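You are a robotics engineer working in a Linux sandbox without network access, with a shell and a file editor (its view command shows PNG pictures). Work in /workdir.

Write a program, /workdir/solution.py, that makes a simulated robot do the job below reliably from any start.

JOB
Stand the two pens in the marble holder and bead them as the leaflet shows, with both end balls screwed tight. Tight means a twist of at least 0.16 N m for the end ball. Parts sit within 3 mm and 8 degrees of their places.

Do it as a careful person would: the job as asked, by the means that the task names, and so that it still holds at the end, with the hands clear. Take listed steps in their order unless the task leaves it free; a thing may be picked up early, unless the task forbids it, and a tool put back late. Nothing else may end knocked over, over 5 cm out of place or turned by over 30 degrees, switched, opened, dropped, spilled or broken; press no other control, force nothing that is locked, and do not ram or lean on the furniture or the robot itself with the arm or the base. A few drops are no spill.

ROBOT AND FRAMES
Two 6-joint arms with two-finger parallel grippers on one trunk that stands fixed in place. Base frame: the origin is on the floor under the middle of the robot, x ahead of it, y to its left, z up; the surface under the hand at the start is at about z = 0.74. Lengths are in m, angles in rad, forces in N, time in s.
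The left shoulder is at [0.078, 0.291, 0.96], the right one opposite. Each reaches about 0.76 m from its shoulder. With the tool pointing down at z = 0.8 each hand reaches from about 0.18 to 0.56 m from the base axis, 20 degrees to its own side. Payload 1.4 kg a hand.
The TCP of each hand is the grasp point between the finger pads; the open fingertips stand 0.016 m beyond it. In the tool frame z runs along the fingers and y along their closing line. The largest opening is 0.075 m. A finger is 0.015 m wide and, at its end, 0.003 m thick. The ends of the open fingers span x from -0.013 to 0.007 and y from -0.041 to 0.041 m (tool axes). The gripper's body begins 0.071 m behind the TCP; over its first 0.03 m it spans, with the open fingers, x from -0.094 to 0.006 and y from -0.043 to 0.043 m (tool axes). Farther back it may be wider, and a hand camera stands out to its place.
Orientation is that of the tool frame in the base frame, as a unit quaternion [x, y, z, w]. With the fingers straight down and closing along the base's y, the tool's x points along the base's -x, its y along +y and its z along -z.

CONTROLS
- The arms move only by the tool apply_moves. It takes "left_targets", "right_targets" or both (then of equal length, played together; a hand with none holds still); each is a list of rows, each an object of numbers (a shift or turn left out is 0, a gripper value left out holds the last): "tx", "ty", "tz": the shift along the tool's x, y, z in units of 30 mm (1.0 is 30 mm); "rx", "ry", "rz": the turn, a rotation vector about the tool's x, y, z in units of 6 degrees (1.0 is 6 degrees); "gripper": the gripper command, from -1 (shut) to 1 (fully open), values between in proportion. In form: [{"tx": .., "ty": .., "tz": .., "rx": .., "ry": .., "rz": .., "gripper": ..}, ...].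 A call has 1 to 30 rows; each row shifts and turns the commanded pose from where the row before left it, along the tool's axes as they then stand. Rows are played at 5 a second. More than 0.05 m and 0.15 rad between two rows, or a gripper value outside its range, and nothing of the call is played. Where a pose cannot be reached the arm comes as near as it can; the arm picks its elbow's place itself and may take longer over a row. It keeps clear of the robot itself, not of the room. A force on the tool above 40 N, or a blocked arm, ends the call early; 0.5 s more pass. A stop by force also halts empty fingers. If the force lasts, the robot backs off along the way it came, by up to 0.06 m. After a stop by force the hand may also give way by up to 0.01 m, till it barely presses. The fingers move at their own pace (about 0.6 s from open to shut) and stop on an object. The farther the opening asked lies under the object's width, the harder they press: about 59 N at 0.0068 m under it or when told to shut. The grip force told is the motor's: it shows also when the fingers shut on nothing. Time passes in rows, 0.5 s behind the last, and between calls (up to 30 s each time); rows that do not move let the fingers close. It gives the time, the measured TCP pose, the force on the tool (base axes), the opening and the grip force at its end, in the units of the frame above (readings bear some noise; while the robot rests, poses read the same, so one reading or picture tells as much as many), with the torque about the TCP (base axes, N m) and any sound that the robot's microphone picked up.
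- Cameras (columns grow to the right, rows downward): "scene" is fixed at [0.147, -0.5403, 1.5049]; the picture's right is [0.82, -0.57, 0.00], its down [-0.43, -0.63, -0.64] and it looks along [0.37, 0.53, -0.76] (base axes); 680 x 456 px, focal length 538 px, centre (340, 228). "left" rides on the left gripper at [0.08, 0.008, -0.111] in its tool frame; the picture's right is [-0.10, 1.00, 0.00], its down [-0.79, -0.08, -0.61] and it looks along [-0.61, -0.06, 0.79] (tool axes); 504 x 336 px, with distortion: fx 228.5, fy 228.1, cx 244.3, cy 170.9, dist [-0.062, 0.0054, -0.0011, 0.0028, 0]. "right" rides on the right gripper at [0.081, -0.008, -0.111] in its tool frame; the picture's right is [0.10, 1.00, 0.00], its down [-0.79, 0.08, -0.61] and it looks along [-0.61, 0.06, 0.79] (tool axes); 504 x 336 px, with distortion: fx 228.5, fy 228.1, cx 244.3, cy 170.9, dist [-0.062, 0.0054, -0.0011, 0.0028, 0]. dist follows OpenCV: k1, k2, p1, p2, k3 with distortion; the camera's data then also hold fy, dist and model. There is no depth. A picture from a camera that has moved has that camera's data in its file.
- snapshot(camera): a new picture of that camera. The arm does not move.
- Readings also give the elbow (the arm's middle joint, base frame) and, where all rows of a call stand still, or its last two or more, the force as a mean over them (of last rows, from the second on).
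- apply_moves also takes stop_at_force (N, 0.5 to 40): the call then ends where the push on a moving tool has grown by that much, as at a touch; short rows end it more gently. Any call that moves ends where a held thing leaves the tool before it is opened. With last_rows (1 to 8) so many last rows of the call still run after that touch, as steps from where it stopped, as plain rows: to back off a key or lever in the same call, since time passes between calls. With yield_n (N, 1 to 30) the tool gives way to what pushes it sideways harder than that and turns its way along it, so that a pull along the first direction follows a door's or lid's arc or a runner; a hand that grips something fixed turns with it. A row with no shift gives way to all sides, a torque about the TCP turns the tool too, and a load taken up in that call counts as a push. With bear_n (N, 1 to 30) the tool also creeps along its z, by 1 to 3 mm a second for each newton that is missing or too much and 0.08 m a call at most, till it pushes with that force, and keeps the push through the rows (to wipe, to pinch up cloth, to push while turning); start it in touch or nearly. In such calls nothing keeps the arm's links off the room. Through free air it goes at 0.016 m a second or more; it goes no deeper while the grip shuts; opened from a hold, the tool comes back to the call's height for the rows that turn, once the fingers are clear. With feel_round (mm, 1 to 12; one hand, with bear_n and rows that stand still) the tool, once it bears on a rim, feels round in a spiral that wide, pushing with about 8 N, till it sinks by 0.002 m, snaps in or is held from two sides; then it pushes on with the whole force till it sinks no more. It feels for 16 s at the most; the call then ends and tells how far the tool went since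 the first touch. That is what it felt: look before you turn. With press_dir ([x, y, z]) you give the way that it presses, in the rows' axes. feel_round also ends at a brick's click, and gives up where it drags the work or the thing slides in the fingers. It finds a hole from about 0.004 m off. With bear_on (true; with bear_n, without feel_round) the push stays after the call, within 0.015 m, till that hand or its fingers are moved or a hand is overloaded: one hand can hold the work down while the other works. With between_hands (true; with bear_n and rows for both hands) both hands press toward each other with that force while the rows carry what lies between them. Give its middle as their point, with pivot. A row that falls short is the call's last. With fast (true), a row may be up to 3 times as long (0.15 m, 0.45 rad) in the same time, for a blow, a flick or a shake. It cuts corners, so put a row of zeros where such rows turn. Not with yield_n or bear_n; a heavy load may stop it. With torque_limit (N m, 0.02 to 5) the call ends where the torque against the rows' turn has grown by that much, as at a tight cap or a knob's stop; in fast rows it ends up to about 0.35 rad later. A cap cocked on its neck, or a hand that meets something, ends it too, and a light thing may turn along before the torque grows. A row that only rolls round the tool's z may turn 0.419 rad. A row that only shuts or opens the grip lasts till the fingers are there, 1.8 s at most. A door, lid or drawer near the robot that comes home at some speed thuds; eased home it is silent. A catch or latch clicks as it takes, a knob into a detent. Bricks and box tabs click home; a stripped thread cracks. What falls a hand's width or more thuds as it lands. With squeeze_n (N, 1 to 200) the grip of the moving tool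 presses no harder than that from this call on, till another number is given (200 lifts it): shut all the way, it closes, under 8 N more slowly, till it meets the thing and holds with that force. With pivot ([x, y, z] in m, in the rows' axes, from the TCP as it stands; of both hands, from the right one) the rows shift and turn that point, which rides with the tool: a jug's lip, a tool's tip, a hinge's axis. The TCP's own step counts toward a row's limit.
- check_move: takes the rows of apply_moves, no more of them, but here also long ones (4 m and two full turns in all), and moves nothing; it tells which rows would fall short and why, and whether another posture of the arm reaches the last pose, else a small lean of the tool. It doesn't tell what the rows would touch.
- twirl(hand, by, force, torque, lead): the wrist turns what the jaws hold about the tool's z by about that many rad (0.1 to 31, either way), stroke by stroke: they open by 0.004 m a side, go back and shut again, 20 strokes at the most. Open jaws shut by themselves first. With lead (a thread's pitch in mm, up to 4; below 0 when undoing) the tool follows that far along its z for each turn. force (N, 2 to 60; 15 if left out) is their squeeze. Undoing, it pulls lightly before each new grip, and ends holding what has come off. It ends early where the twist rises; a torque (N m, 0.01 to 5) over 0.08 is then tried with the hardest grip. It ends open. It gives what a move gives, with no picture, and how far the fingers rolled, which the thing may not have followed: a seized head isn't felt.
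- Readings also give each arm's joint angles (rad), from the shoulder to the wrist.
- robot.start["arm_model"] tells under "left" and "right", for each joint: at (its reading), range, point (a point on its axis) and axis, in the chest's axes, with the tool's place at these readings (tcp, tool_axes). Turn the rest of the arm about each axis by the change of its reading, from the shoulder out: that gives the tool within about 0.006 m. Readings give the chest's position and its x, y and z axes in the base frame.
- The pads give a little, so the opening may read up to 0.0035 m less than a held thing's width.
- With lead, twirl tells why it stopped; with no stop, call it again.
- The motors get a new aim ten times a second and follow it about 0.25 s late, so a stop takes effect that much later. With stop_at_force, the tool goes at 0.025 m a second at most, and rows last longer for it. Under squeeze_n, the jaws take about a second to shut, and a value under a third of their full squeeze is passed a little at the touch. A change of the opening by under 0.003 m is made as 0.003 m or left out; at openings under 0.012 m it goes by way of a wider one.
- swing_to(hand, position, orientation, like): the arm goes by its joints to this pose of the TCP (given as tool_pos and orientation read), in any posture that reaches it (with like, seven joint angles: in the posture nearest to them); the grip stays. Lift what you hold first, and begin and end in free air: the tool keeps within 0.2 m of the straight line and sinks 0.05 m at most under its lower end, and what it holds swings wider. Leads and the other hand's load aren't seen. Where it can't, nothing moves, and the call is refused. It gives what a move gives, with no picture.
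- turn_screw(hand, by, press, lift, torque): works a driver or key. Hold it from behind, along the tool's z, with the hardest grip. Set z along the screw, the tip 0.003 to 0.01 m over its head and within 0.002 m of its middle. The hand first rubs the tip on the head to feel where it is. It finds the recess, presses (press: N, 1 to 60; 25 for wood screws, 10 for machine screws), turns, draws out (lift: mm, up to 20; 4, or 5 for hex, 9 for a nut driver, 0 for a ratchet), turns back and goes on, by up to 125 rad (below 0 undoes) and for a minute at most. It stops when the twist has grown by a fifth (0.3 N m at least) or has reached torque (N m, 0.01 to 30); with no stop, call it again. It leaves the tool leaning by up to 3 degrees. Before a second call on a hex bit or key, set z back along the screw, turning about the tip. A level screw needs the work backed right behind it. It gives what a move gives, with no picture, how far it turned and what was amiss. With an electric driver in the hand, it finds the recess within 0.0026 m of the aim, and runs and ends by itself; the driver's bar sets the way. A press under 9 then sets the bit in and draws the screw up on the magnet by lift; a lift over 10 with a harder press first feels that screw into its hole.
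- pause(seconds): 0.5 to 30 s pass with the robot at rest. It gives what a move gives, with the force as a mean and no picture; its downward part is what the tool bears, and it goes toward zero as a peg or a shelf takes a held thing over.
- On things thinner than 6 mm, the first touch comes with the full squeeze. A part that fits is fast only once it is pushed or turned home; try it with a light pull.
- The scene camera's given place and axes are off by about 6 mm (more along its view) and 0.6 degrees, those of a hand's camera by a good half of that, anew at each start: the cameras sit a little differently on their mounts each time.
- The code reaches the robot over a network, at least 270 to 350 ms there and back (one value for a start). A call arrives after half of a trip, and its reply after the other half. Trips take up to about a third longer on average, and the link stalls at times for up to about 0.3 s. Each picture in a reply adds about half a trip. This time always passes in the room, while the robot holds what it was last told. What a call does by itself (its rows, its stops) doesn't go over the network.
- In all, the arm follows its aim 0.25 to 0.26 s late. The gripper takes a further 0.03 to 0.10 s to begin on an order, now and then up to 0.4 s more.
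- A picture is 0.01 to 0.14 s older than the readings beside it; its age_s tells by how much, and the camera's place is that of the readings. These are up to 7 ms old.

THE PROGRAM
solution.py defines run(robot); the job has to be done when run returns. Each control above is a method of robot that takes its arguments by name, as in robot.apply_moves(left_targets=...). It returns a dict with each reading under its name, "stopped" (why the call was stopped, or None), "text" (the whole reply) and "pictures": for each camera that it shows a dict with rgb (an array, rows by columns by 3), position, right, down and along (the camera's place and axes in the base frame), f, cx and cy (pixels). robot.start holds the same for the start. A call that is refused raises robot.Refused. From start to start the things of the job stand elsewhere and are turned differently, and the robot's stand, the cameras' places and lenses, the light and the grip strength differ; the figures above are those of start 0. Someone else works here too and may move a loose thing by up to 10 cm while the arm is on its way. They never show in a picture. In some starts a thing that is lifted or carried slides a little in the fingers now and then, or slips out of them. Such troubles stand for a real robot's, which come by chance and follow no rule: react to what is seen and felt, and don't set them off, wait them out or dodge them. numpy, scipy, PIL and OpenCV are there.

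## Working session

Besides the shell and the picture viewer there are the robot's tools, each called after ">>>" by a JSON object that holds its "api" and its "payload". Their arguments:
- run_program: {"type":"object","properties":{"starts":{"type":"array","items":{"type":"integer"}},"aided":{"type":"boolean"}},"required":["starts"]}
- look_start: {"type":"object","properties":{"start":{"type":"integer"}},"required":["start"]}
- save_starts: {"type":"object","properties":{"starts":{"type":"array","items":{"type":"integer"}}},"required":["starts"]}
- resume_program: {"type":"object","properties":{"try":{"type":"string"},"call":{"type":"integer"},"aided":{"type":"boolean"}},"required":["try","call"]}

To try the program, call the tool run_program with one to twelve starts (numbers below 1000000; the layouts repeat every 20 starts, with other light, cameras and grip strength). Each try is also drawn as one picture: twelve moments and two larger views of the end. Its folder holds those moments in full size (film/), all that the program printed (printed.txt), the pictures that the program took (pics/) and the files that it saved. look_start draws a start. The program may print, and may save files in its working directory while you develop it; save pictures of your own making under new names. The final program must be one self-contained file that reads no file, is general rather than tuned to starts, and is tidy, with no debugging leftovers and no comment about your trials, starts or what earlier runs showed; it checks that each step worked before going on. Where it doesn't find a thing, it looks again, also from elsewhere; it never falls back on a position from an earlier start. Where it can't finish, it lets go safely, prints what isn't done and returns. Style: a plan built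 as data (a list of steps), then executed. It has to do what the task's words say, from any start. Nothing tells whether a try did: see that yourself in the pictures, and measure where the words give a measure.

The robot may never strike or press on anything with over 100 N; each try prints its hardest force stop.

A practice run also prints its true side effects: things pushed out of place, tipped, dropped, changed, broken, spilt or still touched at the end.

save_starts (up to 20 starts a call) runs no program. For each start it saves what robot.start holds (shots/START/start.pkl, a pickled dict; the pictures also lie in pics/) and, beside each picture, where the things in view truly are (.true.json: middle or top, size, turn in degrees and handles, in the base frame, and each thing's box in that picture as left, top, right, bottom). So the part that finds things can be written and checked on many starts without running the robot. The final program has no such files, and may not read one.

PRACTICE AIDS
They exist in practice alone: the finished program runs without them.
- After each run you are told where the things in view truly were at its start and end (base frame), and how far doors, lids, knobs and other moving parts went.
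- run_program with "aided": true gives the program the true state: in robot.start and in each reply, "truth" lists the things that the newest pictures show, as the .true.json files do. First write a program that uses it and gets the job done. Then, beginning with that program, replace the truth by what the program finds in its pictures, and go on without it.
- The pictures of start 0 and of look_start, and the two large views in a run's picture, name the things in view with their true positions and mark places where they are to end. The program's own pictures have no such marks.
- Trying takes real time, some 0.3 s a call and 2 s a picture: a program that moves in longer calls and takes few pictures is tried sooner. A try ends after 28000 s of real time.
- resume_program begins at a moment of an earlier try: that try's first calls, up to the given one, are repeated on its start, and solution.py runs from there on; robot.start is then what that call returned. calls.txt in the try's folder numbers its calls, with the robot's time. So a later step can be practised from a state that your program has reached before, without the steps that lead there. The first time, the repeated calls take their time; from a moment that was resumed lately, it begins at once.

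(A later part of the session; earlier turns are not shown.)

```bash
cd /workdir; cat src/p4_scene.py
```

```text
# ----------------------------------------------------------------------------------------------
# The things on the table
# ----------------------------------------------------------------------------------------------

@dataclass
class Kind:
    """A kind of bead: its profile (height and radius in mm, about its middle) and its tone."""
    profile: list
    tone: tuple
    wanted: int
    mirrored: bool = True

    def __post_init__(self):
        self.profile = np.array(self.profile + [(-h, r) for h, r in self.profile] * self.mirrored) / 1000
        self.foot, self.width = -self.profile[:, 0].min(), 2 * self.profile[:, 1].max() + 0.0006
        self.height = np.ptp(self.profile[:, 0])

    def rest_height(self, axis):
        """How high above the floor the middle lies when the axis points this way."""
        rise = axis[..., 2:]
        return (np.sqrt(np.maximum(1 - rise**2, 0)) * (self.profile[:, 1] + 0.0003)
                - rise * self.profile[:, 0]).max(-1)


ROUND = [(8, 4), (6, 6.4), (3, 8.4), (0, 8.7)]
HEXAGON = [(8, 4.3), (3, 9.1)]
DISC = [(4, 6.3), (2, 8.2), (0, 8.4)]
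BALL = [(7.2 * np.sin(a), 7.2 * np.cos(a)) for a in degrees_from(-15, 90, 15)] + [(-10.5, 3.7)]
KINDS = {
    "pink round": Kind(ROUND, (0.28, 0.22, 0.01), 2),
    "white disc": Kind(DISC, (-0.10, 0.14, 0.17), 2),
    "green melon": Kind([(8, 4), (6, 7.2), (3, 9.2), (0, 9.6)], (-0.25, -0.16, -0.02), 1),
    "teal round": Kind(ROUND, (-0.81, 0.03, -0.14), 1),
    "yellow hexagon": Kind(HEXAGON, (0.07, -0.59, 0.01), 1),
    "brown barrel": Kind([(8, 5.4), (4, 7.1), (0, 7.6)], (0.34, -0.29, -0.26), 1),
    "orange hexagon": Kind(HEXAGON, (0.40, -0.39, -0.07), 1),
    "end ball": Kind(BALL, (0.19, -0.47, -0.17), 2, mirrored=False),
    "red hexagon": Kind(HEXAGON, (1.08, 0.19, -0.26), 1),
    "blue round": Kind(ROUND, (-0.34, 0.51, -0.17), 1),
    "black disc": Kind(DISC, (0.0, 0.10, -0.35), 1),
}
WHITE, GREY = ((-0.12, 0.16, 0.10), (0.09, 0.10, 0.10)), ((-0.12, 0.24, -0.10), (0.09, 0.12, 0.12))
PEN_TONES = {"gold": ((0.15, -0.55, -0.12), (0.14, 0.18, 0.25)),
             "purple": ((0.22, 0.52, -0.13), (0.2, 0.2, 0.25))}

HOLDER_HALF, HOLDER_TOP, HOLE_OFFSET, HOLE_RADIUS = (0.065, 0.03, 0.028), 0.796, 0.035, 0.006
BOARD_HALF, BOARD_TOP, PEG_SHOULDER, PEG_TOP = (0.115, 0.052, 0.005), 0.75, 0.755, 0.762
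PEGS = np.stack(grid([-0.09, -0.03, 0.03, 0.09], [-0.028, 0.028], [0.0]), -1)
LEAFLET_HALF, LEAFLET_LEAN = (0.002, 0.21, 0.15), np.radians(26.5)
REST_HEIGHT, KIT_HEIGHT, KIT_BEGINS = 0.015, 0.07, -0.3

# Along a pen, from its middle towards the rod's end.
PEN_TIP, CONE_END, COLLAR, ROD_END = -0.081, -0.067, 0.009, 0.081
BALL_LOOSE, BALL_TIGHT = 0.0865, 0.0835
BARREL_RADIUS, ROD_RADIUS = 0.0055, 0.0015
ON_REST, ON_TABLE, STANDING = 0.758, TABLE + BARREL_RADIUS, 0.827


@dataclass(eq=False)
class Bead:
    """A loose bead or end ball. Its axis runs through the hole; a ball's points away from the collar."""
    name: str
    mark: Mark
    axis: np.ndarray = field(default_factory=UP.copy)

    @property
    def kind(self):
        return KINDS[self.name]

    @property
    def middle(self):
        return self.mark.place

    def boxes(self):
        return [Box(self.middle, (0, 0, 0), radius=self.kind.width / 2)]


@dataclass(eq=False)
class Pen:
    """A pen. Its axis points to the rod's end; once it stands, it has a hole and takes beads."""
    name: str
    middle: np.ndarray
    axis: np.ndarray
    hole: int = None
    beads: list = field(default_factory=list)

    def at(self, along):
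        return self.middle + along * self.axis

    def stack_top(self):
        return COLLAR + sum(KINDS[name].height for name in self.beads if name != "end ball")

    def seats(self):
        """How far along the pen the middle of each of its beads lies."""
        kinds = [KINDS[name] for name in self.beads]
        middles = COLLAR + np.cumsum([kind.height for kind in kinds]) - [kind.foot for kind in kinds]
        return [BALL_LOOSE if name == "end ball" else middle for name, middle in zip(self.beads, middles)]

    def lowering(self, name):
        """How far past the rod's end a bead's foot is brought before it is let go."""
        return 0.005 if name == "end ball" else min(0.028, ROD_END - self.stack_top() - 0.003)

    def boxes(self):
        parts = [(PEN_TIP + 0.005, COLLAR - 0.003, BARREL_RADIUS), (COLLAR, ROD_END, 0.003)]
        parts += [(COLLAR + 0.008, self.stack_top() - 0.006, 0.0105)] * bool(self.beads)
        parts += [(ROD_END, ROD_END + 0.006, 0.009)] * ("end ball" in self.beads)
        return [Box(self.at((low + high) / 2), (0, 0, abs(high - low) / 2), frame_along(self.axis), radius)
                for low, high, radius in parts]

    def stations(self):
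        """Where along the pen its outline can be seen, with the radius there."""
        first = HOLDER_TOP - STANDING if self.hole else PEN_TIP
        along = np.arange(first + 0.002, (COLLAR if "end ball" in self.beads else ROD_END) - 0.001, 0.002)
        along = along[(along < COLLAR - 0.001) | (along > self.stack_top() + 0.002)]
        radius = np.interp(along, [PEN_TIP, CONE_END, COLLAR, COLLAR + 0.0001],
                           [0.001, BARREL_RADIUS, BARREL_RADIUS, ROD_RADIUS])
        return (np.r_[along, np.add.outer(self.seats(), [-0.001, 0, 0.001]).ravel()],
                np.r_[radius, np.repeat([KINDS[name].profile[:, 1].max() for name in self.beads], 3)])


def pen_outline(stations, middles, axes, eye):
    """Points and normals of a pen's outline, for one or many poses."""
    along, radius = (np.tile(values, 2)[:, None] for values in stations)
    side = unit(np.cross(axes, eye - middles))[..., None, :] * np.repeat([1, -1], len(along) // 2)[:, None]
    return middles[..., None, :] + along * axes[..., None, :] + radius * side, side


def rectangle_outline(half_x, half_y, height):
    points = [[x, y, height] for y in (half_y, -half_y) for x in np.linspace(-0.9, 0.9, 14) * half_x]
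    points += [[x, y, height] for x in (half_x, -half_x) for y in np.linspace(-0.8, 0.8, 7) * half_y]
    return np.array(points), np.repeat([[0, 1, 0], [0, -1, 0], [1, 0, 0], [-1, 0, 0]], [14, 14, 7, 7], 0)


def placed(*outlines):
    """A function that gives the points and normals of outlines for poses (x, y and yaw)."""
    points, normals = (np.vstack(part) for part in zip(*outlines))

    def at_poses(poses, _eye):
        axes = np.swapaxes(turn(poses[..., 2:] * UP), -1, -2)
        return (poses * [1, 1, 0])[..., None, :] + points @ axes, normals @ axes
    return at_poses


HOLDER_OUTLINE = placed(rectangle_outline(*HOLDER_HALF[:2], HOLDER_TOP), *(
    (HOLE_RADIUS * circle(12) + [x, 0, HOLDER_TOP], circle(12)) for x in (HOLE_OFFSET, -HOLE_OFFSET)))
BOARD_OUTLINE = placed(rectangle_outline(*BOARD_HALF[:2], BOARD_TOP))
LEAFLET_OUTLINE = placed(
    (np.linspace([0, -0.2, TABLE], [0, 0.2, TABLE], 40), np.tile([-1, 0, 0], (40, 1))),
    *((np.linspace([0, y, TABLE], [0.1 * np.tan(LEAFLET_LEAN), y, TABLE + 0.1], 10), np.tile([0, y, 0], (10, 1)))
      for y in (LEAFLET_HALF[1], -LEAFLET_HALF[1])))


def fit_outline(views, outline, start, steps, screens=(), first=2, paired=False):
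    """The pose at which outline(poses, eye) fits the pictures best, and how well it does."""
    shown = [(view, view.shows(outline(np.array(start), view.eye)[0], screens)) for view in views]
    shown = [(view, seen) for view, seen in shown if seen.mean() > 0.2]
    if not shown:
        return np.array(start), 0.0
    best = start
    for gap, scale, reach in ((1.5, 1.0, first), (1.0, 0.3, 2)):
        best, fit = climb(lambda poses: sum(edge_score(view, *outline(poses, view.eye), gap, seen, paired)
                                            for view, seen in shown), best, np.multiply(steps, scale), 2, reach)
    return best, fit / sum(seen.mean() for _, seen in shown)


def box_round(patch, height):
    """The smallest box of a given height that stands on the table round a patch of points."""
    middle, size, angle = cv2.minAreaRect(patch)
    return Box(np.r_[middle, TABLE], np.r_[np.divide(size, 2), height], turn(np.radians(angle) * UP))


def tone_miss(tones, kind):
    """How unlike a kind these tones are, in standard deviations."""
    spread = np.r_[0.05 + 0.12 * np.abs(kind.tone[:2]), 0.06]
    return norm((tones - kind.tone) / spread)


class Scene:
    """What is where, as far as the pictures have shown it."""

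    def __init__(self, calibration):
        self.calibration = calibration
        self.holder = self.leaflet = self.table = None
        self.boards, self.kit, self.beads, self.pens, self.decoys = [], [], [], {}, []

    def holder_pose(self):
        return np.r_[self.holder.middle[:2], heading_of(self.holder.axes[:, 0])]

    def hole(self, side):
        return self.holder.middle + self.holder.axes @ [side * HOLE_OFFSET, 0, HOLDER_HALF[2]]

    def set_holder(self, pose):
        """Put the holder, and with it the pens that stand in it, at x, y and yaw."""
        self.holder = Box(np.r_[pose[:2], HOLDER_TOP - HOLDER_HALF[2]], HOLDER_HALF, turn(pose[2] * UP))
        for pen in self.pens.values():
            if pen.hole:
                pen.middle, pen.axis = self.hole(pen.hole) + (STANDING - HOLDER_TOP) * UP, UP.copy()

    def obstacles(self, *but):
        things = [thing for thing in self.beads + list(self.pens.values()) if thing not in but]
        pegs = [Box(board.middle + board.axes @ peg, (0, 0, PEG_TOP - board.middle[2] - 0.003), radius=0.003)
                for board in self.boards for peg in PEGS]
        return ([box for box in (self.holder, self.leaflet) if box] + self.boards + pegs + self.kit
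                + [box for thing in things for box in thing.boxes()])

    @contextmanager
    def without(self, bead):
        """The scene as it will be once a bead has been picked up."""
        beads, self.beads = self.beads, [other for other in self.beads if other is not bead]
        try:
            yield
        finally:
            self.beads = beads

    def screens(self, *but):
        """The boxes that may hide something lying on the table."""
        return [box for box in (self.holder, self.leaflet) if box] + [
            box for pen in self.pens.values() if pen.hole and pen not in but for box in pen.boxes()]

    def floor_at(self, point):
        """The height on which a bead at this place rests."""
        for board in self.boards:
            local = (point - board.middle) @ board.axes * [1, 1, 0]
            if (np.abs(local) - BOARD_HALF < 0.004).all():
                return PEG_SHOULDER if norm(PEGS - local).min() < 0.008 else BOARD_TOP
        return TABLE

    def find_holder(self, views, area=WORK_AREA):
        """Look for the holder's white top with its two dark holes."""
        points = area_grid(HOLDER_TOP, area)
        tones = tone_map(views, points)
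        dent = np.clip(tones[..., 2] - cv2.medianBlur(np.ascontiguousarray(tones[..., 2]), 5)
                       + tones[..., 2] - cv2.GaussianBlur(tones[..., 2], (0, 0), 5), -0.2, 0)
        template = frame_template(*HOLDER_HALF[:2], 0.005) + [(1, 0, 0, *HOLDER_HALF[:2])] + [
            (-0.5, x, 0, 0.004, 0.004) for x in (HOLE_OFFSET, -HOLE_OFFSET)]
        yaws = degrees_from(-90, 85, 5) + (self.holder_pose()[2] if self.holder else 0)
        fits = [fit_outline(views, HOLDER_OUTLINE, np.r_[place[:2], yaw], [0.002, 0.002, 0.03])
                for place, yaw, _ in matches(likeness(tones, *WHITE) + 4 * dent, points, template, yaws, 4)]
        pose, fit = max(fits, key=lambda fit: fit[1])
        note("holder", pose, *[f[1] for f in fits])
        if fit > 0.25:
            self.set_holder(pose)
        return fit > 0.25

    def track_holder(self, views):
        """Where the pictures show the holder, or None if it is not where it was."""
        start = self.holder_pose()
        screens = [box for pen in self.pens.values() if pen.hole for box in pen.boxes()[1:]]
        pose, fit = fit_outline(views, HOLDER_OUTLINE, start, [0.0012, 0.0012, 0.015], screens, 3)
        note("track", (pose - start) * 1e3, fit)
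        return pose if fit > 0.2 else None

    def find_furnishing(self, views):
        """The leaflet, the boards, the table's edge and other kit: what is only to be avoided."""
        points = area_grid(BOARD_TOP)
        tones = tone_map(views, points, self.screens())
        template = [(1, 0.012, 0, 0.012, 0.21), (-1, -0.012, 0, 0.012, 0.21),
                    (-0.3, 0.01, 0.235, 0.01, 0.015), (-0.3, 0.01, -0.235, 0.01, 0.015)]
        foot, yaw, score = matches(likeness(tones, *WHITE), points, template, degrees_from(-45, 45, 1.5))[0]
        if score > 0.25:
            pose, fit = fit_outline(views, LEAFLET_OUTLINE, np.r_[foot[:2] + 0.01 * level(yaw)[:2], yaw],
                                  [0.002, 0.004, 0.01], self.screens(), 3)
            note("leaflet", turn(-yaw*UP)@(pose-foot), pose[2]-yaw, fit)
            axes = turn(pose[2] * UP) @ turn([0, LEAFLET_LEAN, 0])
            self.leaflet = Box(np.r_[pose[:2], TABLE] + axes @ (LEAFLET_HALF * np.array([1, 0, 1])),
                               LEAFLET_HALF, axes)
        self.find_boards(views, tones, points)
        wood = (norm(tones[..., :2]) < 0.08) & (tones[..., 2] > -0.2) & tones.any(-1)
        self.table = box_round(np.vstack(patches(smoothed(wood, cv2.MORPH_OPEN, 7), points, 0.006)), 0.1)
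        coloured = (norm(tones[..., :2]) > 0.16) & (norm(tones[..., :2] - GREY[0][:2]) > 0.2)
        coloured &= self.on_table(points, 0.01) & (self.leaflet_gap(points) > 0.03)
        for board in self.boards:
            coloured &= board.distance(points) > 0.002
        coloured = smoothed(smoothed(coloured, cv2.MORPH_OPEN, 3), cv2.MORPH_CLOSE, 5)
        self.kit = [box_round(patch, KIT_HEIGHT) for patch in patches(coloured, points, 0.0015)
                    if patch[:, 1].min() < KIT_BEGINS]
        self.kit += [box_round(patch, REST_HEIGHT) for patch in patches(
            smoothed(coloured, cv2.MORPH_OPEN, 13), points, 0.0015) if patch[:, 1].min() > KIT_BEGINS]

    def find_boards(self, views, tones, points):
        self.boards = []
        for place, yaw, score in matches(likeness(tones, *GREY), points, frame_template(*BOARD_HALF[:2], 0.005),
                                         degrees_from(-90, 88, 2), 6):
            if score > 0.2 and len(self.boards) < 2 and all(b.distance(place) > 0.05 for b in self.boards):
                pose, fit = fit_outline(views, BOARD_OUTLINE, np.r_[place[:2], yaw], [0.002, 0.002, 0.02],
                                   self.screens(), 3)
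                note("board", (pose-place), pose[2]-yaw, fit)
                self.boards.append(Box(np.r_[pose[:2], BOARD_TOP - BOARD_HALF[2]], BOARD_HALF, turn(pose[2] * UP)))

    def on_table(self, points, margin):
        return self.table.distance(points) < -margin

    def leaflet_gap(self, points):
        """How far in front of the leaflet, or beside it, the points lie."""
        if not self.leaflet:
            return np.inf
        local = (points - self.leaflet.middle) @ self.leaflet.axes
        return np.maximum(-local[..., 0], np.abs(local[..., 1]) - LEAFLET_HALF[1])

    def find_pen(self, name, views, area=WORK_AREA):
        """Look for a pen that lies on the rest or on the table."""
        template = [(1, 0, 0, 0.032, 0.004), (-0.5, 0, 0.012, 0.032, 0.003), (-0.5, 0, -0.012, 0.032, 0.003)]
        found = []
        for height in (ON_REST, ON_TABLE):
            points = area_grid(height, area)
            evidence = likeness(tone_map(views, points, self.screens()), *PEN_TONES[name])
            if height == ON_TABLE:
                for box in self.kit:
                    evidence[box.distance(points) < 0] = 0
            place, yaw, score = matches(evidence, points, template, degrees_from(0, 175, 5))[0]
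            for way in (yaw, yaw + np.pi) if score > 0.15 else ():
                pen = Pen(name, place + 0.033 * level(way), level(way))
                fit = self.fit_pen(pen, views, 0.005)
                found.append((fit + 0.1 * score, fit, pen))
                note(name, fit, score, 0, heading_of(pen.axis))
        _, fit, pen = max(found, key=lambda option: option[0], default=(0, 0, None))
        if fit > 0.25:
            self.pens[name] = pen
        return fit > 0.25

    def fit_pen(self, pen, views, step):
        """Fit a lying pen's place and heading to the pictures, and tell how well they fit."""
        start, yaw, stations = pen.middle, heading_of(pen.axis), pen.stations()
        axes = turn(yaw * UP)

        def pose_of(changes):
            return start + (changes * [1, 1, 0]) @ axes.T, level(yaw + changes[..., 2])

        change, fit = fit_outline(views, lambda changes, eye: pen_outline(stations, *pose_of(changes), eye),
                                  np.zeros(3), [step, 0.0015, 0.025], self.screens(), 3, True)
        pen.middle, pen.axis = pose_of(change)
        return fit

    def find_beads(self, views, names, area=WORK_AREA):
        """Look for beads of these kinds, apart from those already known."""
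        taken = [box for thing in self.beads + list(self.pens.values()) for box in thing.boxes()]
        taken += [Box(box.middle, box.half, box.axes, 0.015) for box in self.kit if box.half[2] == KIT_HEIGHT]
        taken += self.decoys
        blobs = []
        for height in (TABLE + 0.0085, BOARD_TOP + 0.01):
            blobs += [blob for blob in zip(*shared_blobs(views, area_grid(height, area), self.screens()))
                      if min((box.distance(blob[0]) for box in taken), default=1) > 0.004]
        blobs.sort(key=lambda blob: -blob[2])
        blobs = [blob for i, blob in enumerate(blobs) if self.on_table(blob[0], -0.01)
                 and all(norm((blob[0] - other[0])[:2]) > 0.014 for other in blobs[:i])]
        places, tones, strengths = (np.reshape([blob[k] for blob in blobs], shape)
                                    for k, shape in enumerate([(-1, 3), (-1, 3), -1]))
        usual = np.array([0.33 * norm(np.array(KINDS[name].tone)) for name in names])[:, None]
        cost = np.array([tone_miss(tones, KINDS[name])**2 for name in names]).reshape(len(names), -1)
        cost = cost + 3 * np.maximum(np.log(usual / strengths), 0)**2
        note("beads", [(name, np.sort(row)[:3].round(1).tolist()) for name, row in zip(names, cost)])
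        for row, column in zip(*linear_sum_assignment(np.c_[cost, np.full((len(names),) * 2, 16)])):
            if column < len(blobs):
                self.add_bead(names[row], places[column])
                for view in views:
                    self.sight(view, self.beads[-1], 0.006)

    def add_bead(self, name, place):
        self.beads.append(Bead(name, self.new_mark(np.r_[place[:2], self.floor_at(place) + KINDS[name].foot])))
        return self.beads[-1]

    def new_mark(self, place):
        self.calibration.marks.append(Mark(place, place, (0.004, 0.004, 0.0008)))
        return self.calibration.marks[-1]

    def fit_axis(self, bead, views):
        """Fit a lying bead's axis to close pictures. Gives middle, axis and the lead of 'upright'."""
        kind, floor = bead.kind, self.floor_at(bead.middle)
        screens = self.screens() + self.boards

        def pose_of(poses):
            axes = np.sin(poses[..., 2:3]) * level(poses[..., 3]) + np.cos(poses[..., 2:3]) * UP
            return np.concatenate([poses[..., :2], floor + kind.rest_height(axes)[..., None]], -1), axes

        def score(poses):
            middles, axes = pose_of(poses)
            total = 0
            for view in views:
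                toward = unit(view.eye - bead.middle)
                points, normals = solid_outline(kind.profile, axes, toward, 24)
                seen = view.shows(bead.middle + solid_outline(kind.profile, UP, toward, 24)[0], screens)
                total += edge_score(view, middles[:, None] + points, normals, 1.2, seen)
                if kind.mirrored and seen.mean() > 0.6:
                    total += 0.25 * hole_score(view, middles, axes, kind)
            return total / len(views)

        shifts = np.stack(grid(*[np.arange(-0.003, 0.0035, 0.001)] * 2), -1) + bead.middle[:2]
        fits = []
        for low, high in ((0, 0), (0.55, 1.57) if kind.mirrored else (1.55, 1.9)):
            tilts, ways = grid(np.arange(low, high + 0.01, 0.25), degrees_from(0, 350, 12) * bool(high))
            starts = np.unique(np.c_[tilts, ways], axis=0)
            starts = np.c_[np.repeat(shifts, len(starts), 0), np.tile(starts, (len(shifts), 1))]
            scores = np.concatenate([score(part) for part in np.array_split(starts, len(starts) // 500 + 1)])
            fits.append(climb(lambda poses: score(poses) - (poses[:, 2] < low) - (poses[:, 2] > high),
                              starts[np.argmax(scores)], [0.0005, 0.0005, 0.12, 0.1], 3, 1))
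        lead = fits[0][1] - fits[1][1]
        return *pose_of(fits[int(lead < 0)][0]), lead

    def sight(self, view, bead, search):
        """Measure a lying bead in a picture for the calibration. Gives a point on the ray, or None."""
        toward, distance = unit(view.eye - bead.middle), norm(view.eye - bead.middle)
        if toward[2] < 0.1 or distance > 0.55 or not view.shows(bead.middle):
            return None
        outline = solid_outline(bead.kind.profile, bead.axis, toward)
        screens = self.screens() + [other.boxes()[0] for other in self.beads
                                    if other is not bead and norm(other.middle - bead.middle) < 0.06
                                    and norm(view.eye - other.middle) < distance]
        seen = view.shows(bead.middle + 1.15 * outline[0], screens)
        if seen.mean() < 0.7:
            return None
        found, fit = measure(view, bead.middle, outline, search, seen / seen.mean())
        share = tint_share(view, found + 0.6 * outline[0][seen], bead.kind)
        if fit < 0.25 or share < 0.5:
            return None
        bead.mark.sightings.append((view, view.ray_to(found), 0.4))
        return found


def sideways(view, point):
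    """The level direction across the line of sight."""
    return unit(np.cross(UP, point - view.eye))


def fit_lean(view, pen, along, screens, reach):
    """How far across the line of sight a point of an upright pen truly lies, and the fit."""
    stations, side = pen.stations(), sideways(view, pen.middle)
    points, normals = pen_outline(stations, pen.middle, pen.axis, view.eye)
    levers = np.tile(stations[0] - along, 2)
    share = np.stack([1 - levers / levers[0], levers / levers[0]])
    shifts, fit = fit_outline([view], lambda shifts, _: (points + (shifts @ share)[..., None] * side, normals),
                              np.zeros(2), [0.0006, 0.0006], screens, int(reach / 0.0006), True)
    return shifts[0], fit


def fit_held_pen(view, name, spot, axis, hinge):
    """The axis of a pen that may have turned between the pads about the gripped spot, and the fit."""
    stations, side = Pen(name, spot, axis).stations(), np.cross(hinge, axis)
    barrel = np.linspace(CONE_END, COLLAR - 0.008, 20)[:, None]

    def score(changes):
        axes = turn(changes[:, :1] * hinge) @ axis
        middles = spot + changes[:, 1:] * side - PEN_GRIP * axes
        points, normals = pen_outline(stations, middles, axes, view.eye)
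        tones = pick_pixels(view.sharp, view.project(middles[:, None] + barrel * axes[:, None]))
        return (edge_score(view, points, normals, 1.5, view.shows(points), True)
                + 0.3 * likeness(tones[..., :2], *np.array(PEN_TONES[name])[:, :2]).mean(-1))

    options = np.stack(grid(degrees_from(-60, 60, 0.6), np.arange(-0.004, 0.0045, 0.001)), -1)
    start = options[np.argmax(np.concatenate([score(part) for part in np.array_split(options, 8)]))]
    change, fit = climb(score, start, [0.005, 0.0005], 1)
    return turn(change[0] * hinge) @ axis, fit


def fingers_hide(arm, eye, points):
    """Whether one of an arm's fingers is between the eye and points that lie between its pads."""
    tcp, axes = arm.pose()
    eye, points = (eye - tcp) @ axes, (points - tcp) @ axes
    hidden = np.zeros(len(points), bool)
    for plane in np.sign(eye[1]) * (arm.width / 2 + np.array([0.0, 0.004])) if abs(eye[1]) > 0.02 else ():
        x, _, z = (points + ((plane - points[:, 1]) / (eye[1] - points[:, 1]))[:, None] * (eye - points)).T
        hidden |= (z < 0.0165) & (x < 0.007) & (x > -0.008 - 0.65 * (0.016 - z))
    return hidden


def fit_bead(view, name, middle, axis, search, hand=None):
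    """Where across the line of sight a bead near this place lies, or None. A hand may be holding it."""
    points, normals = solid_outline(KINDS[name].profile, axis, unit(view.eye - middle))
    seen = ~fingers_hide(hand, view.eye, middle + points) if hand else view.shows(middle + points)
    if seen.mean() < 0.3:
        return None
    found, fit = measure(view, middle, (points, normals), search, seen / seen.mean())
    inner = found + 0.7 * points[seen]
    share = tint_share(view, inner[~fingers_hide(hand, view.eye, inner)] if hand else inner, KINDS[name])
    note("bead", name, view.arm.name, seen.mean(), fit, share, (found - middle) * 1e3)
    return found if fit > 0.25 and share > 0.4 else None


def hole_score(view, middles, axes, kind):
    """How much darker than all round it the mouth of a bead's hole is, for many poses."""
    facing = dot(axes, unit(view.eye - middles))
    outward = axes * np.sign(facing)[..., None]
    first = unit(np.cross(outward, [0.3, 0.5, 0.01]))
    ring = circle(8)[:, :2] @ np.stack([first, np.cross(outward, first)], -2)
    mouths = (middles + (kind.foot - 0.0004) * outward)[..., None, :]
    around, inside = (pick_pixels(view.sharp, view.project(points))[..., 2] for points in (
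        mouths + 0.0042 * ring - 0.0008 * outward[..., None, :], mouths + 0.0008 * ring))
    contrast = np.sort(around, -1)[..., 1:4].mean(-1) - inside.mean(-1)
    return np.maximum(contrast / (np.abs(contrast) + 0.1), -0.3) * np.clip(np.abs(facing) / 0.25 - 0.5, 0, 1)


def tint_share(view, points, kind):
    """The share of these points that have a kind's tint, in light or in shade."""
    tints, tint = pick_pixels(view.sharp, view.project(points))[..., :2], np.array(kind.tone[:2])
    along = np.clip(tints @ tint / (tint @ tint), 0.55, 1.8)[..., None] * tint
    return (norm(tints - along) < 0.1 + 0.25 * norm(along)).sum() / max(len(points), 1)


def note(*words):
    pass
```

```bash
cd /workdir; cat src/p5_plan.py
```

```text
# ----------------------------------------------------------------------------------------------
# Choosing poses
# ----------------------------------------------------------------------------------------------

HEADINGS, PITCHES = degrees_from(-180, 170, 10), degrees_from(-35, 50, 5)
ROD_IN_SIGHT = np.radians(-11)  # at a lower pitch, a held bead hides the rod from the hand's camera

# Poses of the left hand (x, y, z, then heading, pitch and roll in degrees); the right one mirrors them.
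PARKED = (0.27, 0.40, 1.05, 10, 30, 0)
SURVEY = [(0.39, 0.29, 0.95, 5, 22, 0), (0.39, 0.32, 0.94, -70, 20, -5), (0.42, 0.08, 0.93, -105, 0, 15),
          (0.38, -0.04, 0.93, -45, 10, 0), (0.38, -0.02, 0.95, 0, 25, -5), (0.21, -0.07, 0.92, 10, 5, 5),
          (0.23, 0.13, 0.98, 10, 25, -5), (0.35, 0.12, 0.92, 55, -10, -20), (0.28, 0.07, 0.92, 5, 35, -20),
          (0.30, 0.28, 0.92, -45, -10, 25)]
UNKNOWN_TABLE = Box(np.array([0.5, 0.0, TABLE]), (0.35, 0.6, 0.12))

HOVER, NEAR = 0.06, 0.022
PEN_GRIP, PEN_OPENING, PEN_PITCHES = 0.033, 0.024, degrees_from(65, 85, 10)
PEN_HANG = PEN_GRIP - PEN_TIP
NOMINAL_SPOT = np.array([0.0, 0.0, 0.011])
BALL_SPOT, BALL_OPENING = np.array([-0.001, 0.0, 0.009]), 0.027
BARREL_SPOT, BARREL_OPENING, HOLD_PITCHES = np.array([-0.001, 0.0, 0.0115]), 0.026, degrees_from(66, 74, 4)
LONGEST_STROKE, SHORTEST_STROKE = np.radians(130), np.radians(35)


def posture(arm, x, y, z, heading, pitch, roll):
    axes = attitude(*np.radians([-arm.side * heading, pitch, -arm.side * roll]))
    return arm.joints_for(np.array([x, -arm.side * y, z]), axes)[0]


def rises(*heights):
    return np.array(heights)[:, None, None] * UP


def approach(axes, length):
    """Shifts of a tool from where it grips back along its fingers."""
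    return -np.array([0, 0.002, length / 2, length])[:, None, None] * axes[..., 2]


def bead_spot(pitch, height, shift):
    """Where in the tool frame to hold a bead whose middle is that high above the fingers' floor."""
    x = -0.001 + 0.003 * np.sin(pitch) + shift
    corner = np.where(pitch > 0, 0.006, -0.007)
    depth = (height - 0.0018 - (corner - x) * np.sin(pitch)) / np.cos(pitch)
    return np.stack([x, 0 * x, 0.016 - np.minimum(depth, 0.007)], -1)


def barrel_grip(pitch):
    """Where along a standing pen to hold it, so that the fingers stay under the lowest bead."""
    return -0.017 + 0.043 * (pitch - HOLD_PITCHES[0])


def bead_opening(name):
    return KINDS[name].width + 0.009


def upright_attitudes(axes, axis):
    """The tool attitudes in which a thing, gripped with these axes, has its axis upright."""
    lean = np.cross(axis, UP)
    righted = turn(unit(lean) * np.arctan2(norm(lean), axis[2])) @ axes
    return turn(HEADINGS[:, None] * UP) @ righted


def pen_rating(axes, ways):
    """A held pen is best watched along the closing line of the fingers, and a little from above."""
    return 3 * dot(ways, np.cross(axes[:, 1], UP))**2 + 3 * (ways[:, 2] - 0.45)**2


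def bead_rating(axes, ways):
    """A held bead is best watched from the side and a little from the front, past the finger."""
    ahead = np.cross(axes[:, 1], UP)
    azimuth = np.arccos(np.clip(dot(unit(ways * [1, 1, 0]), ahead), -1, 1))
    return 2 * np.minimum((azimuth - 0.95)**2, 0.15 + (azimuth - 1.9)**2) + 3 * (ways[:, 2] - 0.15)**2


def longest_run(flags):
    """The first index and the length of the longest unbroken run of true flags."""
    edges = np.flatnonzero(np.diff(np.r_[0, flags, 0])).reshape(-1, 2)
    return max(((first, last - first) for first, last in edges), key=lambda run: run[1], default=(0, 0))


@dataclass
class Grasp:
    """How an arm takes a thing: the tool's axes, the gripped spot in the tool frame, the opening."""
    arm: Arm
    axes: np.ndarray
    spot: np.ndarray
    opening: float
    cost: float

    def tool_at(self, point):
        """Where the TCP is when the gripped spot is at this point."""
        return point - self.axes @ self.spot


@dataclass
class Screwing:
    """One hand's hold on a pen's barrel, and the stroke of the other one on the end ball."""
    hold: Grasp
    turner: Arm
    pitch: float
    headings: np.ndarray
    cost: float


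def cheapest(options):
    """The option that costs least, or None if none can be done."""
    return min((option for option in options if np.isfinite(option.cost)),
               key=lambda option: option.cost, default=None)


class Planner:
    """Tries out many poses of a hand and picks those with most room to limits and obstacles."""

    def __init__(self, motion, scene):
        self.motion, self.scene, self.arms = motion, scene, motion.arms

    def costs(self, arm, points, axes, shifts, opening, obstacles):
        """For each tool pose a cost, infinite if it can't be taken at all of the shifts.

        The first shift may nearly touch; room at the second is rewarded. The other arm is parked.
        """
        q, slack = arm.joints_for(points + shifts, axes)
        slack, other = slack.min(0), self.motion.other(arm)
        cost = np.full(len(axes), np.inf)
        free = np.flatnonzero(slack > 0.06)
        for part in np.array_split(free, len(free) // 60 + 1) if len(free) else ():
            room = arm.clearance(q[:, part], opening, obstacles)
            own = arm.self_clearance(q[:, part], opening, other, posture(other, *PARKED)).min(0)
            cost[part] = np.where((room.min(0) > 0.0005) & (own > 0.002),
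                                  2 * np.maximum(0.35 - slack[part], 0) + 20 * np.maximum(0.015 - own, 0)
                                  + 150 * np.maximum(0.006 - room[1], 0), np.inf)
        return cost

    def table_grasps(self, arm, bead, place, floor=None):
        """Grasps for a bead at a place, each with the index of its pitch.

        With a floor, the fingertips stay above that height even if they then barely reach the bead.
        """
        heading, index, shift = grid(HEADINGS + heading_of(bead.axis), range(len(PITCHES)), [0, -0.0035, 0.0025])
        pitch = PITCHES[index]
        axes, opening = attitude(heading, pitch), bead_opening(bead.name)
        spots = bead_spot(pitch, place[2] - (floor or min(self.scene.floor_at(place), BOARD_TOP)), shift)
        cost = np.where(spots[:, 2] < (0.021 if floor else 0.0148), 0, np.inf)
        for tried in (shift == 0, shift != 0):
            tried &= np.isfinite(cost)
            cost[tried] = self.costs(arm, place - dot(axes, spots[:, None])[tried], axes[tried],
                                     rises(0, 0.005, NEAR, HOVER), opening + 0.001, self.scene.obstacles(bead))
            if np.isfinite(cost[tried]).sum() > 60:
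                cost[shift != 0] = np.inf
        cost += 100 * np.maximum(spots[:, 2] - 0.012, 0) + 0.4 * (pitch - 0.3)**2 + 200 * np.abs(shift)
        return [(Grasp(arm, axes[i], spots[i], opening, cost[i]), index[i]) for i in np.flatnonzero(np.isfinite(cost))]

    def threading_costs(self, arm, pen, name, axes, spot=NOMINAL_SPOT):
        """The costs of tool attitudes for lowering a bead onto a standing pen."""
        top = pen.at(ROD_END) + KINDS[name].foot * UP
        depth = pen.lowering(name)
        return self.costs(arm, top - axes @ spot, axes, rises(-depth, 0.002 - depth, 0.0, 0.03),
                          bead_opening(name), self.scene.obstacles(pen))

    def threading_pitches(self, pen, name):
        """For each arm and pitch, the cost of threading; less where there is a choice of headings."""
        costs = {}
        for arm in self.arms:
            cost = self.threading_costs(arm, pen, name, attitude(*grid(HEADINGS, PITCHES)))
            cost = np.sort(cost.reshape(len(HEADINGS), -1), 0)
            costs[arm] = np.where(PITCHES > ROD_IN_SIGHT, cost[0] + 0.1 * np.minimum(cost[1:8], 1).sum(0), np.inf)
        return costs

    def bead_grasp(self, bead, place, threading):
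        """A grasp of an upright bead with which it can be threaded, given the costs of that."""
        return cheapest(replace(grasp, cost=grasp.cost + later[index])
                        for arm, later in threading.items() if np.isfinite(later).any()
                        for grasp, index in self.table_grasps(arm, bead, place))

    def free_places(self, near, room, but):
        """Places on the bare table with room round them, handiest first."""
        points = area_grid(TABLE, np.array([[0.26, -0.3], [0.5, 0.3]]), 0.02).reshape(-1, 3)
        gap = np.min([box.distance(points + 0.008 * UP) for box in self.scene.obstacles(but)], 0)
        cost = norm((points - [0.34, 0, TABLE]) * [2, 1, 1]) + 0.3 * norm(points - near) - 3 * np.minimum(gap, 0.06)
        free = self.scene.on_table(points, 0.06) & (gap > room)
        return points[free][np.argsort(cost[free])]

    def transfer(self, bead, threading):
        """How to pick a bead up and where and how to set it down so that it is easier to thread.

        If it can't be stood upright in one go, it is laid so that this can be done next.
        """
        picks = [grasp for arm in self.arms for grasp, _ in self.table_grasps(arm, bead, bead.middle)]
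        upright, best = replace(bead, axis=UP), (np.inf,)
        with self.scene.without(bead):
            for spot in self.free_places(bead.middle, 0.025, None)[:48:4] if picks else ():
                place = spot + (bead.kind.foot + 0.001) * UP
                later = self.bead_grasp(upright, place, threading)
                for arm in self.arms if later else ():
                    own = [grasp for grasp in picks if grasp.arm is arm]
                    puts = [grasp for grasp, _ in self.table_grasps(arm, upright, place)] if own else []
                    if puts:
                        best = min(best, self.best_pair(bead, own, puts, place, later.cost), key=lambda b: b[0])
                if best[0] < 1.5:
                    break
        return best[1:] if np.isfinite(best[0]) else None

    @staticmethod
    def best_pair(bead, picks, puts, place, later):
        """The pick and the put, out of these, that leave a bead most nearly upright."""
        held = np.array([bead.axis @ grasp.axes for grasp in picks])
        axes = np.einsum("pij,gj->gpi", np.array([grasp.axes for grasp in puts]), held)
        tilt = np.arccos(np.clip(np.abs(axes[..., 2]) if bead.kind.mirrored else axes[..., 2], -1, 1))
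        crosswise = np.abs(np.cross(unit((place - picks[0].arm.base) * [1, 1, 0]), axes)[..., 2])
        cost = np.where(tilt < 0.22, 4 * tilt, 5 + 2 * crosswise + 8 * np.abs(tilt - np.arccos(bead.axis[2])))
        cost += np.add.outer([grasp.cost for grasp in picks], [grasp.cost for grasp in puts]) / 2 + later / 2
        i, k = np.unravel_index(np.argmin(cost), cost.shape)
        return cost[i, k], picks[i], puts[k], place

    def drag(self, bead):
        """A hold on the top of a bead that lies against an edge, and the way to draw it free."""
        options = []
        for arm in self.arms:
            for grasp, _ in self.table_grasps(arm, bead, bead.middle, self.scene.floor_at(bead.middle) + 0.01):
                options += [(grasp, side * 0.025 * grasp.axes[:, 1]) for side in (1, -1)]
        if not options:
            return None
        ways = np.array([way for _, way in options])
        gaps = np.min([box.distance(bead.middle + np.array([0.3, 1])[:, None, None] * ways)
                       for box in self.scene.obstacles(bead) if box.distance(bead.middle + 0.012 * UP) > 0
                       and box.middle[2] > self.scene.floor_at(bead.middle) - 0.001], 0)
        cost = np.array([grasp.cost for grasp, _ in options]) - 100 * np.minimum(gaps[1], 0.03)
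        usable = (gaps[0] > bead.kind.width / 2) & self.scene.on_table(bead.middle + ways, 0.02)
        for i in np.flatnonzero(usable)[np.argsort(cost[usable])][:30]:
            grasp, way = options[i]
            if np.isfinite(self.costs(grasp.arm, grasp.tool_at(bead.middle + way)[None], grasp.axes[None],
                                      rises(0, 0.005, HOVER), grasp.opening, self.scene.obstacles(bead))):
                return grasp, way
        return None

    def pen_grasps(self, arm, pen):
        """Grasps of a lying pen's rod, with which it stands upright at one of the pens' pitches."""
        spin, pitch, depth = grid(HEADINGS, PEN_PITCHES, [0.011, 0.007, 0.003])
        axes = frame_along(pen.axis) @ attitude(spin, pitch)
        spots = np.stack([-0.001 + 0 * depth, 0 * depth, 0.016 - depth], -1)
        cost = self.costs(arm, pen.at(PEN_GRIP) - dot(axes, spots[:, None]), axes,
                          rises(0, 0.005, NEAR, HOVER), PEN_OPENING, self.scene.obstacles(pen))
        cost += 60 * (0.011 - depth) + np.abs(axes[:, 2, 1]) + np.abs(pitch - PEN_PITCHES[1])
        return [(Grasp(arm, axes[i], spots[i], PEN_OPENING, cost[i]), pitch[i])
                for i in np.flatnonzero(np.isfinite(cost))]

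    def insertion_costs(self, arm, hole, axes, spot=NOMINAL_SPOT):
        """The costs of tool attitudes for standing a pen in a hole and drawing the hand back."""
        grip = self.scene.hole(hole) + (STANDING + PEN_GRIP - HOLDER_TOP) * UP
        shifts = np.concatenate([approach(axes, 0.03), np.broadcast_to(rises(0.075), (1, len(axes), 3))])
        return self.costs(arm, grip - axes @ spot, axes, shifts, PEN_OPENING, self.scene.obstacles())

    def pen_grasp(self, pen, hole):
        options = []
        for arm in self.arms:
            later = self.insertion_costs(arm, hole, attitude(*grid(HEADINGS, PEN_PITCHES)))
            later = dict(zip(PEN_PITCHES, later.reshape(len(HEADINGS), -1).min(0)))
            options += [replace(grasp, cost=grasp.cost + later[pitch]) for grasp, pitch in self.pen_grasps(arm, pen)]
        return cheapest(options)

    def screwing(self, pen):
        """The hold on a standing pen's barrel that leaves the other hand the longest stroke."""
        options, obstacles = [], self.scene.obstacles(pen)
        headings, pitches = degrees_from(-180, 175, 5), degrees_from(0, 60, 10)
        turning, (heading, slope) = attitude(*grid(headings, pitches)), grid(HEADINGS, HOLD_PITCHES)
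        holding, along = attitude(heading, slope), barrel_grip(slope)
        ball, barrel = pen.at(BALL_LOOSE) - turning @ BALL_SPOT, pen.at(along[:, None]) - holding @ BARREL_SPOT
        for arm in self.arms:
            other = self.motion.other(arm)
            holds = self.costs(other, barrel, holding, approach(holding, 0.045), BARREL_OPENING, obstacles)
            holds += 3 * (HOLD_PITCHES.max() - slope)
            turns = self.costs(arm, ball, turning, rises(-0.004, -0.002, 0.03), BALL_OPENING, obstacles)
            able = np.flatnonzero(turns < 0.9)
            q = arm.joints_for(ball[able], turning[able])[0]
            for i in np.argsort(holds)[:min(30, np.isfinite(holds).sum()) if len(able) else 0]:
                free = np.zeros(len(turning), bool)
                free[able] = arm.self_clearance(q, BALL_OPENING, other, other.joints_for(barrel[i], holding[i])[0],
                                                2 * BARREL_RADIUS) > 0.001
                for pitch, flags in zip(pitches, free.reshape(len(headings), -1).T):
                    first, count = longest_run(flags)
                    spare = max(count - 1 - int(LONGEST_STROKE / np.radians(5)), 0)
                    stroke = headings[first + spare // 2:first + count - (spare + 1) // 2][::-1]
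                    if count and np.ptp(stroke) > SHORTEST_STROKE:
                        options.append(Screwing(Grasp(other, holding[i], BARREL_SPOT, BARREL_OPENING, 0), arm, pitch,
                                                stroke, holds[i] + 0.5 * pitch + 3 / np.ptp(stroke) - 0.02 * spare))
        return cheapest(options)

    def viewpoints(self, arm, target, distances, pitches, ups, sides):
        """Free postures whose camera shows a target that far above the picture's middle, and their eyes."""
        heading, pitch, distance, up, side = grid(degrees_from(-150, 150, 15), np.radians(pitches), distances,
                                                  np.radians(ups), np.radians(sides))
        wanted = (up > 0.1) | (np.abs(side) < 0.2)
        axes, rays = attitude(heading, pitch)[wanted], unit(np.c_[np.tan(side), -np.tan(up), 1 + 0 * up])[wanted]
        point, lens = arm.mount()
        eyes = target - dot(axes, (rays @ lens.T)[:, None]) * distance[wanted, None]
        q, slack = arm.joints_for(eyes - axes @ point, axes)
        free = np.flatnonzero(slack > 0.12)
        obstacles = self.scene.obstacles()
        free = free[arm.clearance(q[free], FULLY_OPEN, obstacles) > 0.018] if len(free) else free
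        return q[free], eyes[free]

    def outlooks(self, target, distance, elevation, earlier, screens):
        """Arms and postures for a look down at a target from a side not yet tried, best first."""
        options = []
        for arm in self.arms:
            q, eyes = self.viewpoints(arm, target, distance * np.array([1, 1.25, 1.6, 2.1]),
                                      [-25, -10, 5, 20, 35, 50], [10, 24], [-22, 0, 22])
            ways = unit(eyes - target)
            cost = (2 * np.log(norm(eyes - target) / distance) + 2 * (np.arcsin(ways[:, 2]) - elevation)**2
                    + 0.1 * norm(q - arm.q) + sum(2 * np.exp(-norm(ways - way) / 0.5) for way in earlier))
            for box in screens:
                cost += 10 * box.hides(target + 0.004 * UP, eyes)
            other = self.motion.other(arm)
            best = np.argsort(cost)[:40]
            best = best[arm.self_clearance(q[best], FULLY_OPEN, other, posture(other, *PARKED)) > 0.01]
            options += [(cost[i], arm, q[i]) for i in best[:3]]
        return [option[1:] for option in sorted(options, key=lambda option: option[0])]

    def watched(self, grasp, attitudes, costs, place, target, rating):
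        """The best attitude for holding a thing at a place, and some postures for watching the target.

        rating(axes, ways) tells how badly a hand in that attitude is seen from those directions.
        """
        arm, other = grasp.arm, self.motion.other(grasp.arm)
        q, eyes = self.viewpoints(other, target, [0.18, 0.2, 0.23, 0.27, 0.32], range(0, 81, 10), [3, 12], [-5, 5])
        ways = unit(eyes - target)
        in_line = np.abs(unit(ways * [1, 1, 0]) @ self.scene.holder.axes[:, 0]) > 0.93
        plain = 8 * (norm(eyes - target) - 0.18) + in_line + sum(
            3 * box.hides(target, eyes) for box in self.scene.screens() if box.distance(target) > 0.02)
        options = []
        for i in np.argsort(costs)[:np.isfinite(costs).sum()]:
            working = place - attitudes[i] @ grasp.spot + rises(-0.035, -0.012, 0.01, 0.03)[:, 0]
            working = arm.joints_for(working, attitudes[i])[0]
            cost = costs[i] + plain + rating(attitudes[i], ways)
            middles, radii = arm.balls(arm.true_chain(working.mean(0)), arm.width)
            for middle, radius in zip(middles[radii > 0.0105], radii[radii > 0.0105]):
                cost += 5 * Box(middle, (0, 0, 0), radius=0.8 * radius).hides(target, eyes)
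            options.append((costs[i] + 9, i, []))
            order = np.argsort(cost)[:np.count_nonzero(cost < min(options)[0] + 0.3)]
            for part in np.array_split(order, len(order) // 60 + 1) if len(order) else ():
                free = part[np.min([other.self_clearance(q[part], FULLY_OPEN, arm, at) for at in working], 0) > 0.01]
                if len(free):
                    options.append((cost[free[0]], i, free[:4]))
                    break
        if not options:
            raise Trouble(f"the {arm.name} hand cannot get there the way it holds the part")
        _, best, posts = min(options)
        note("watched", _, costs[best], np.degrees(heading_of(attitudes[best][:, 1])) - 90, len(posts))
        return attitudes[best], q[posts]
```

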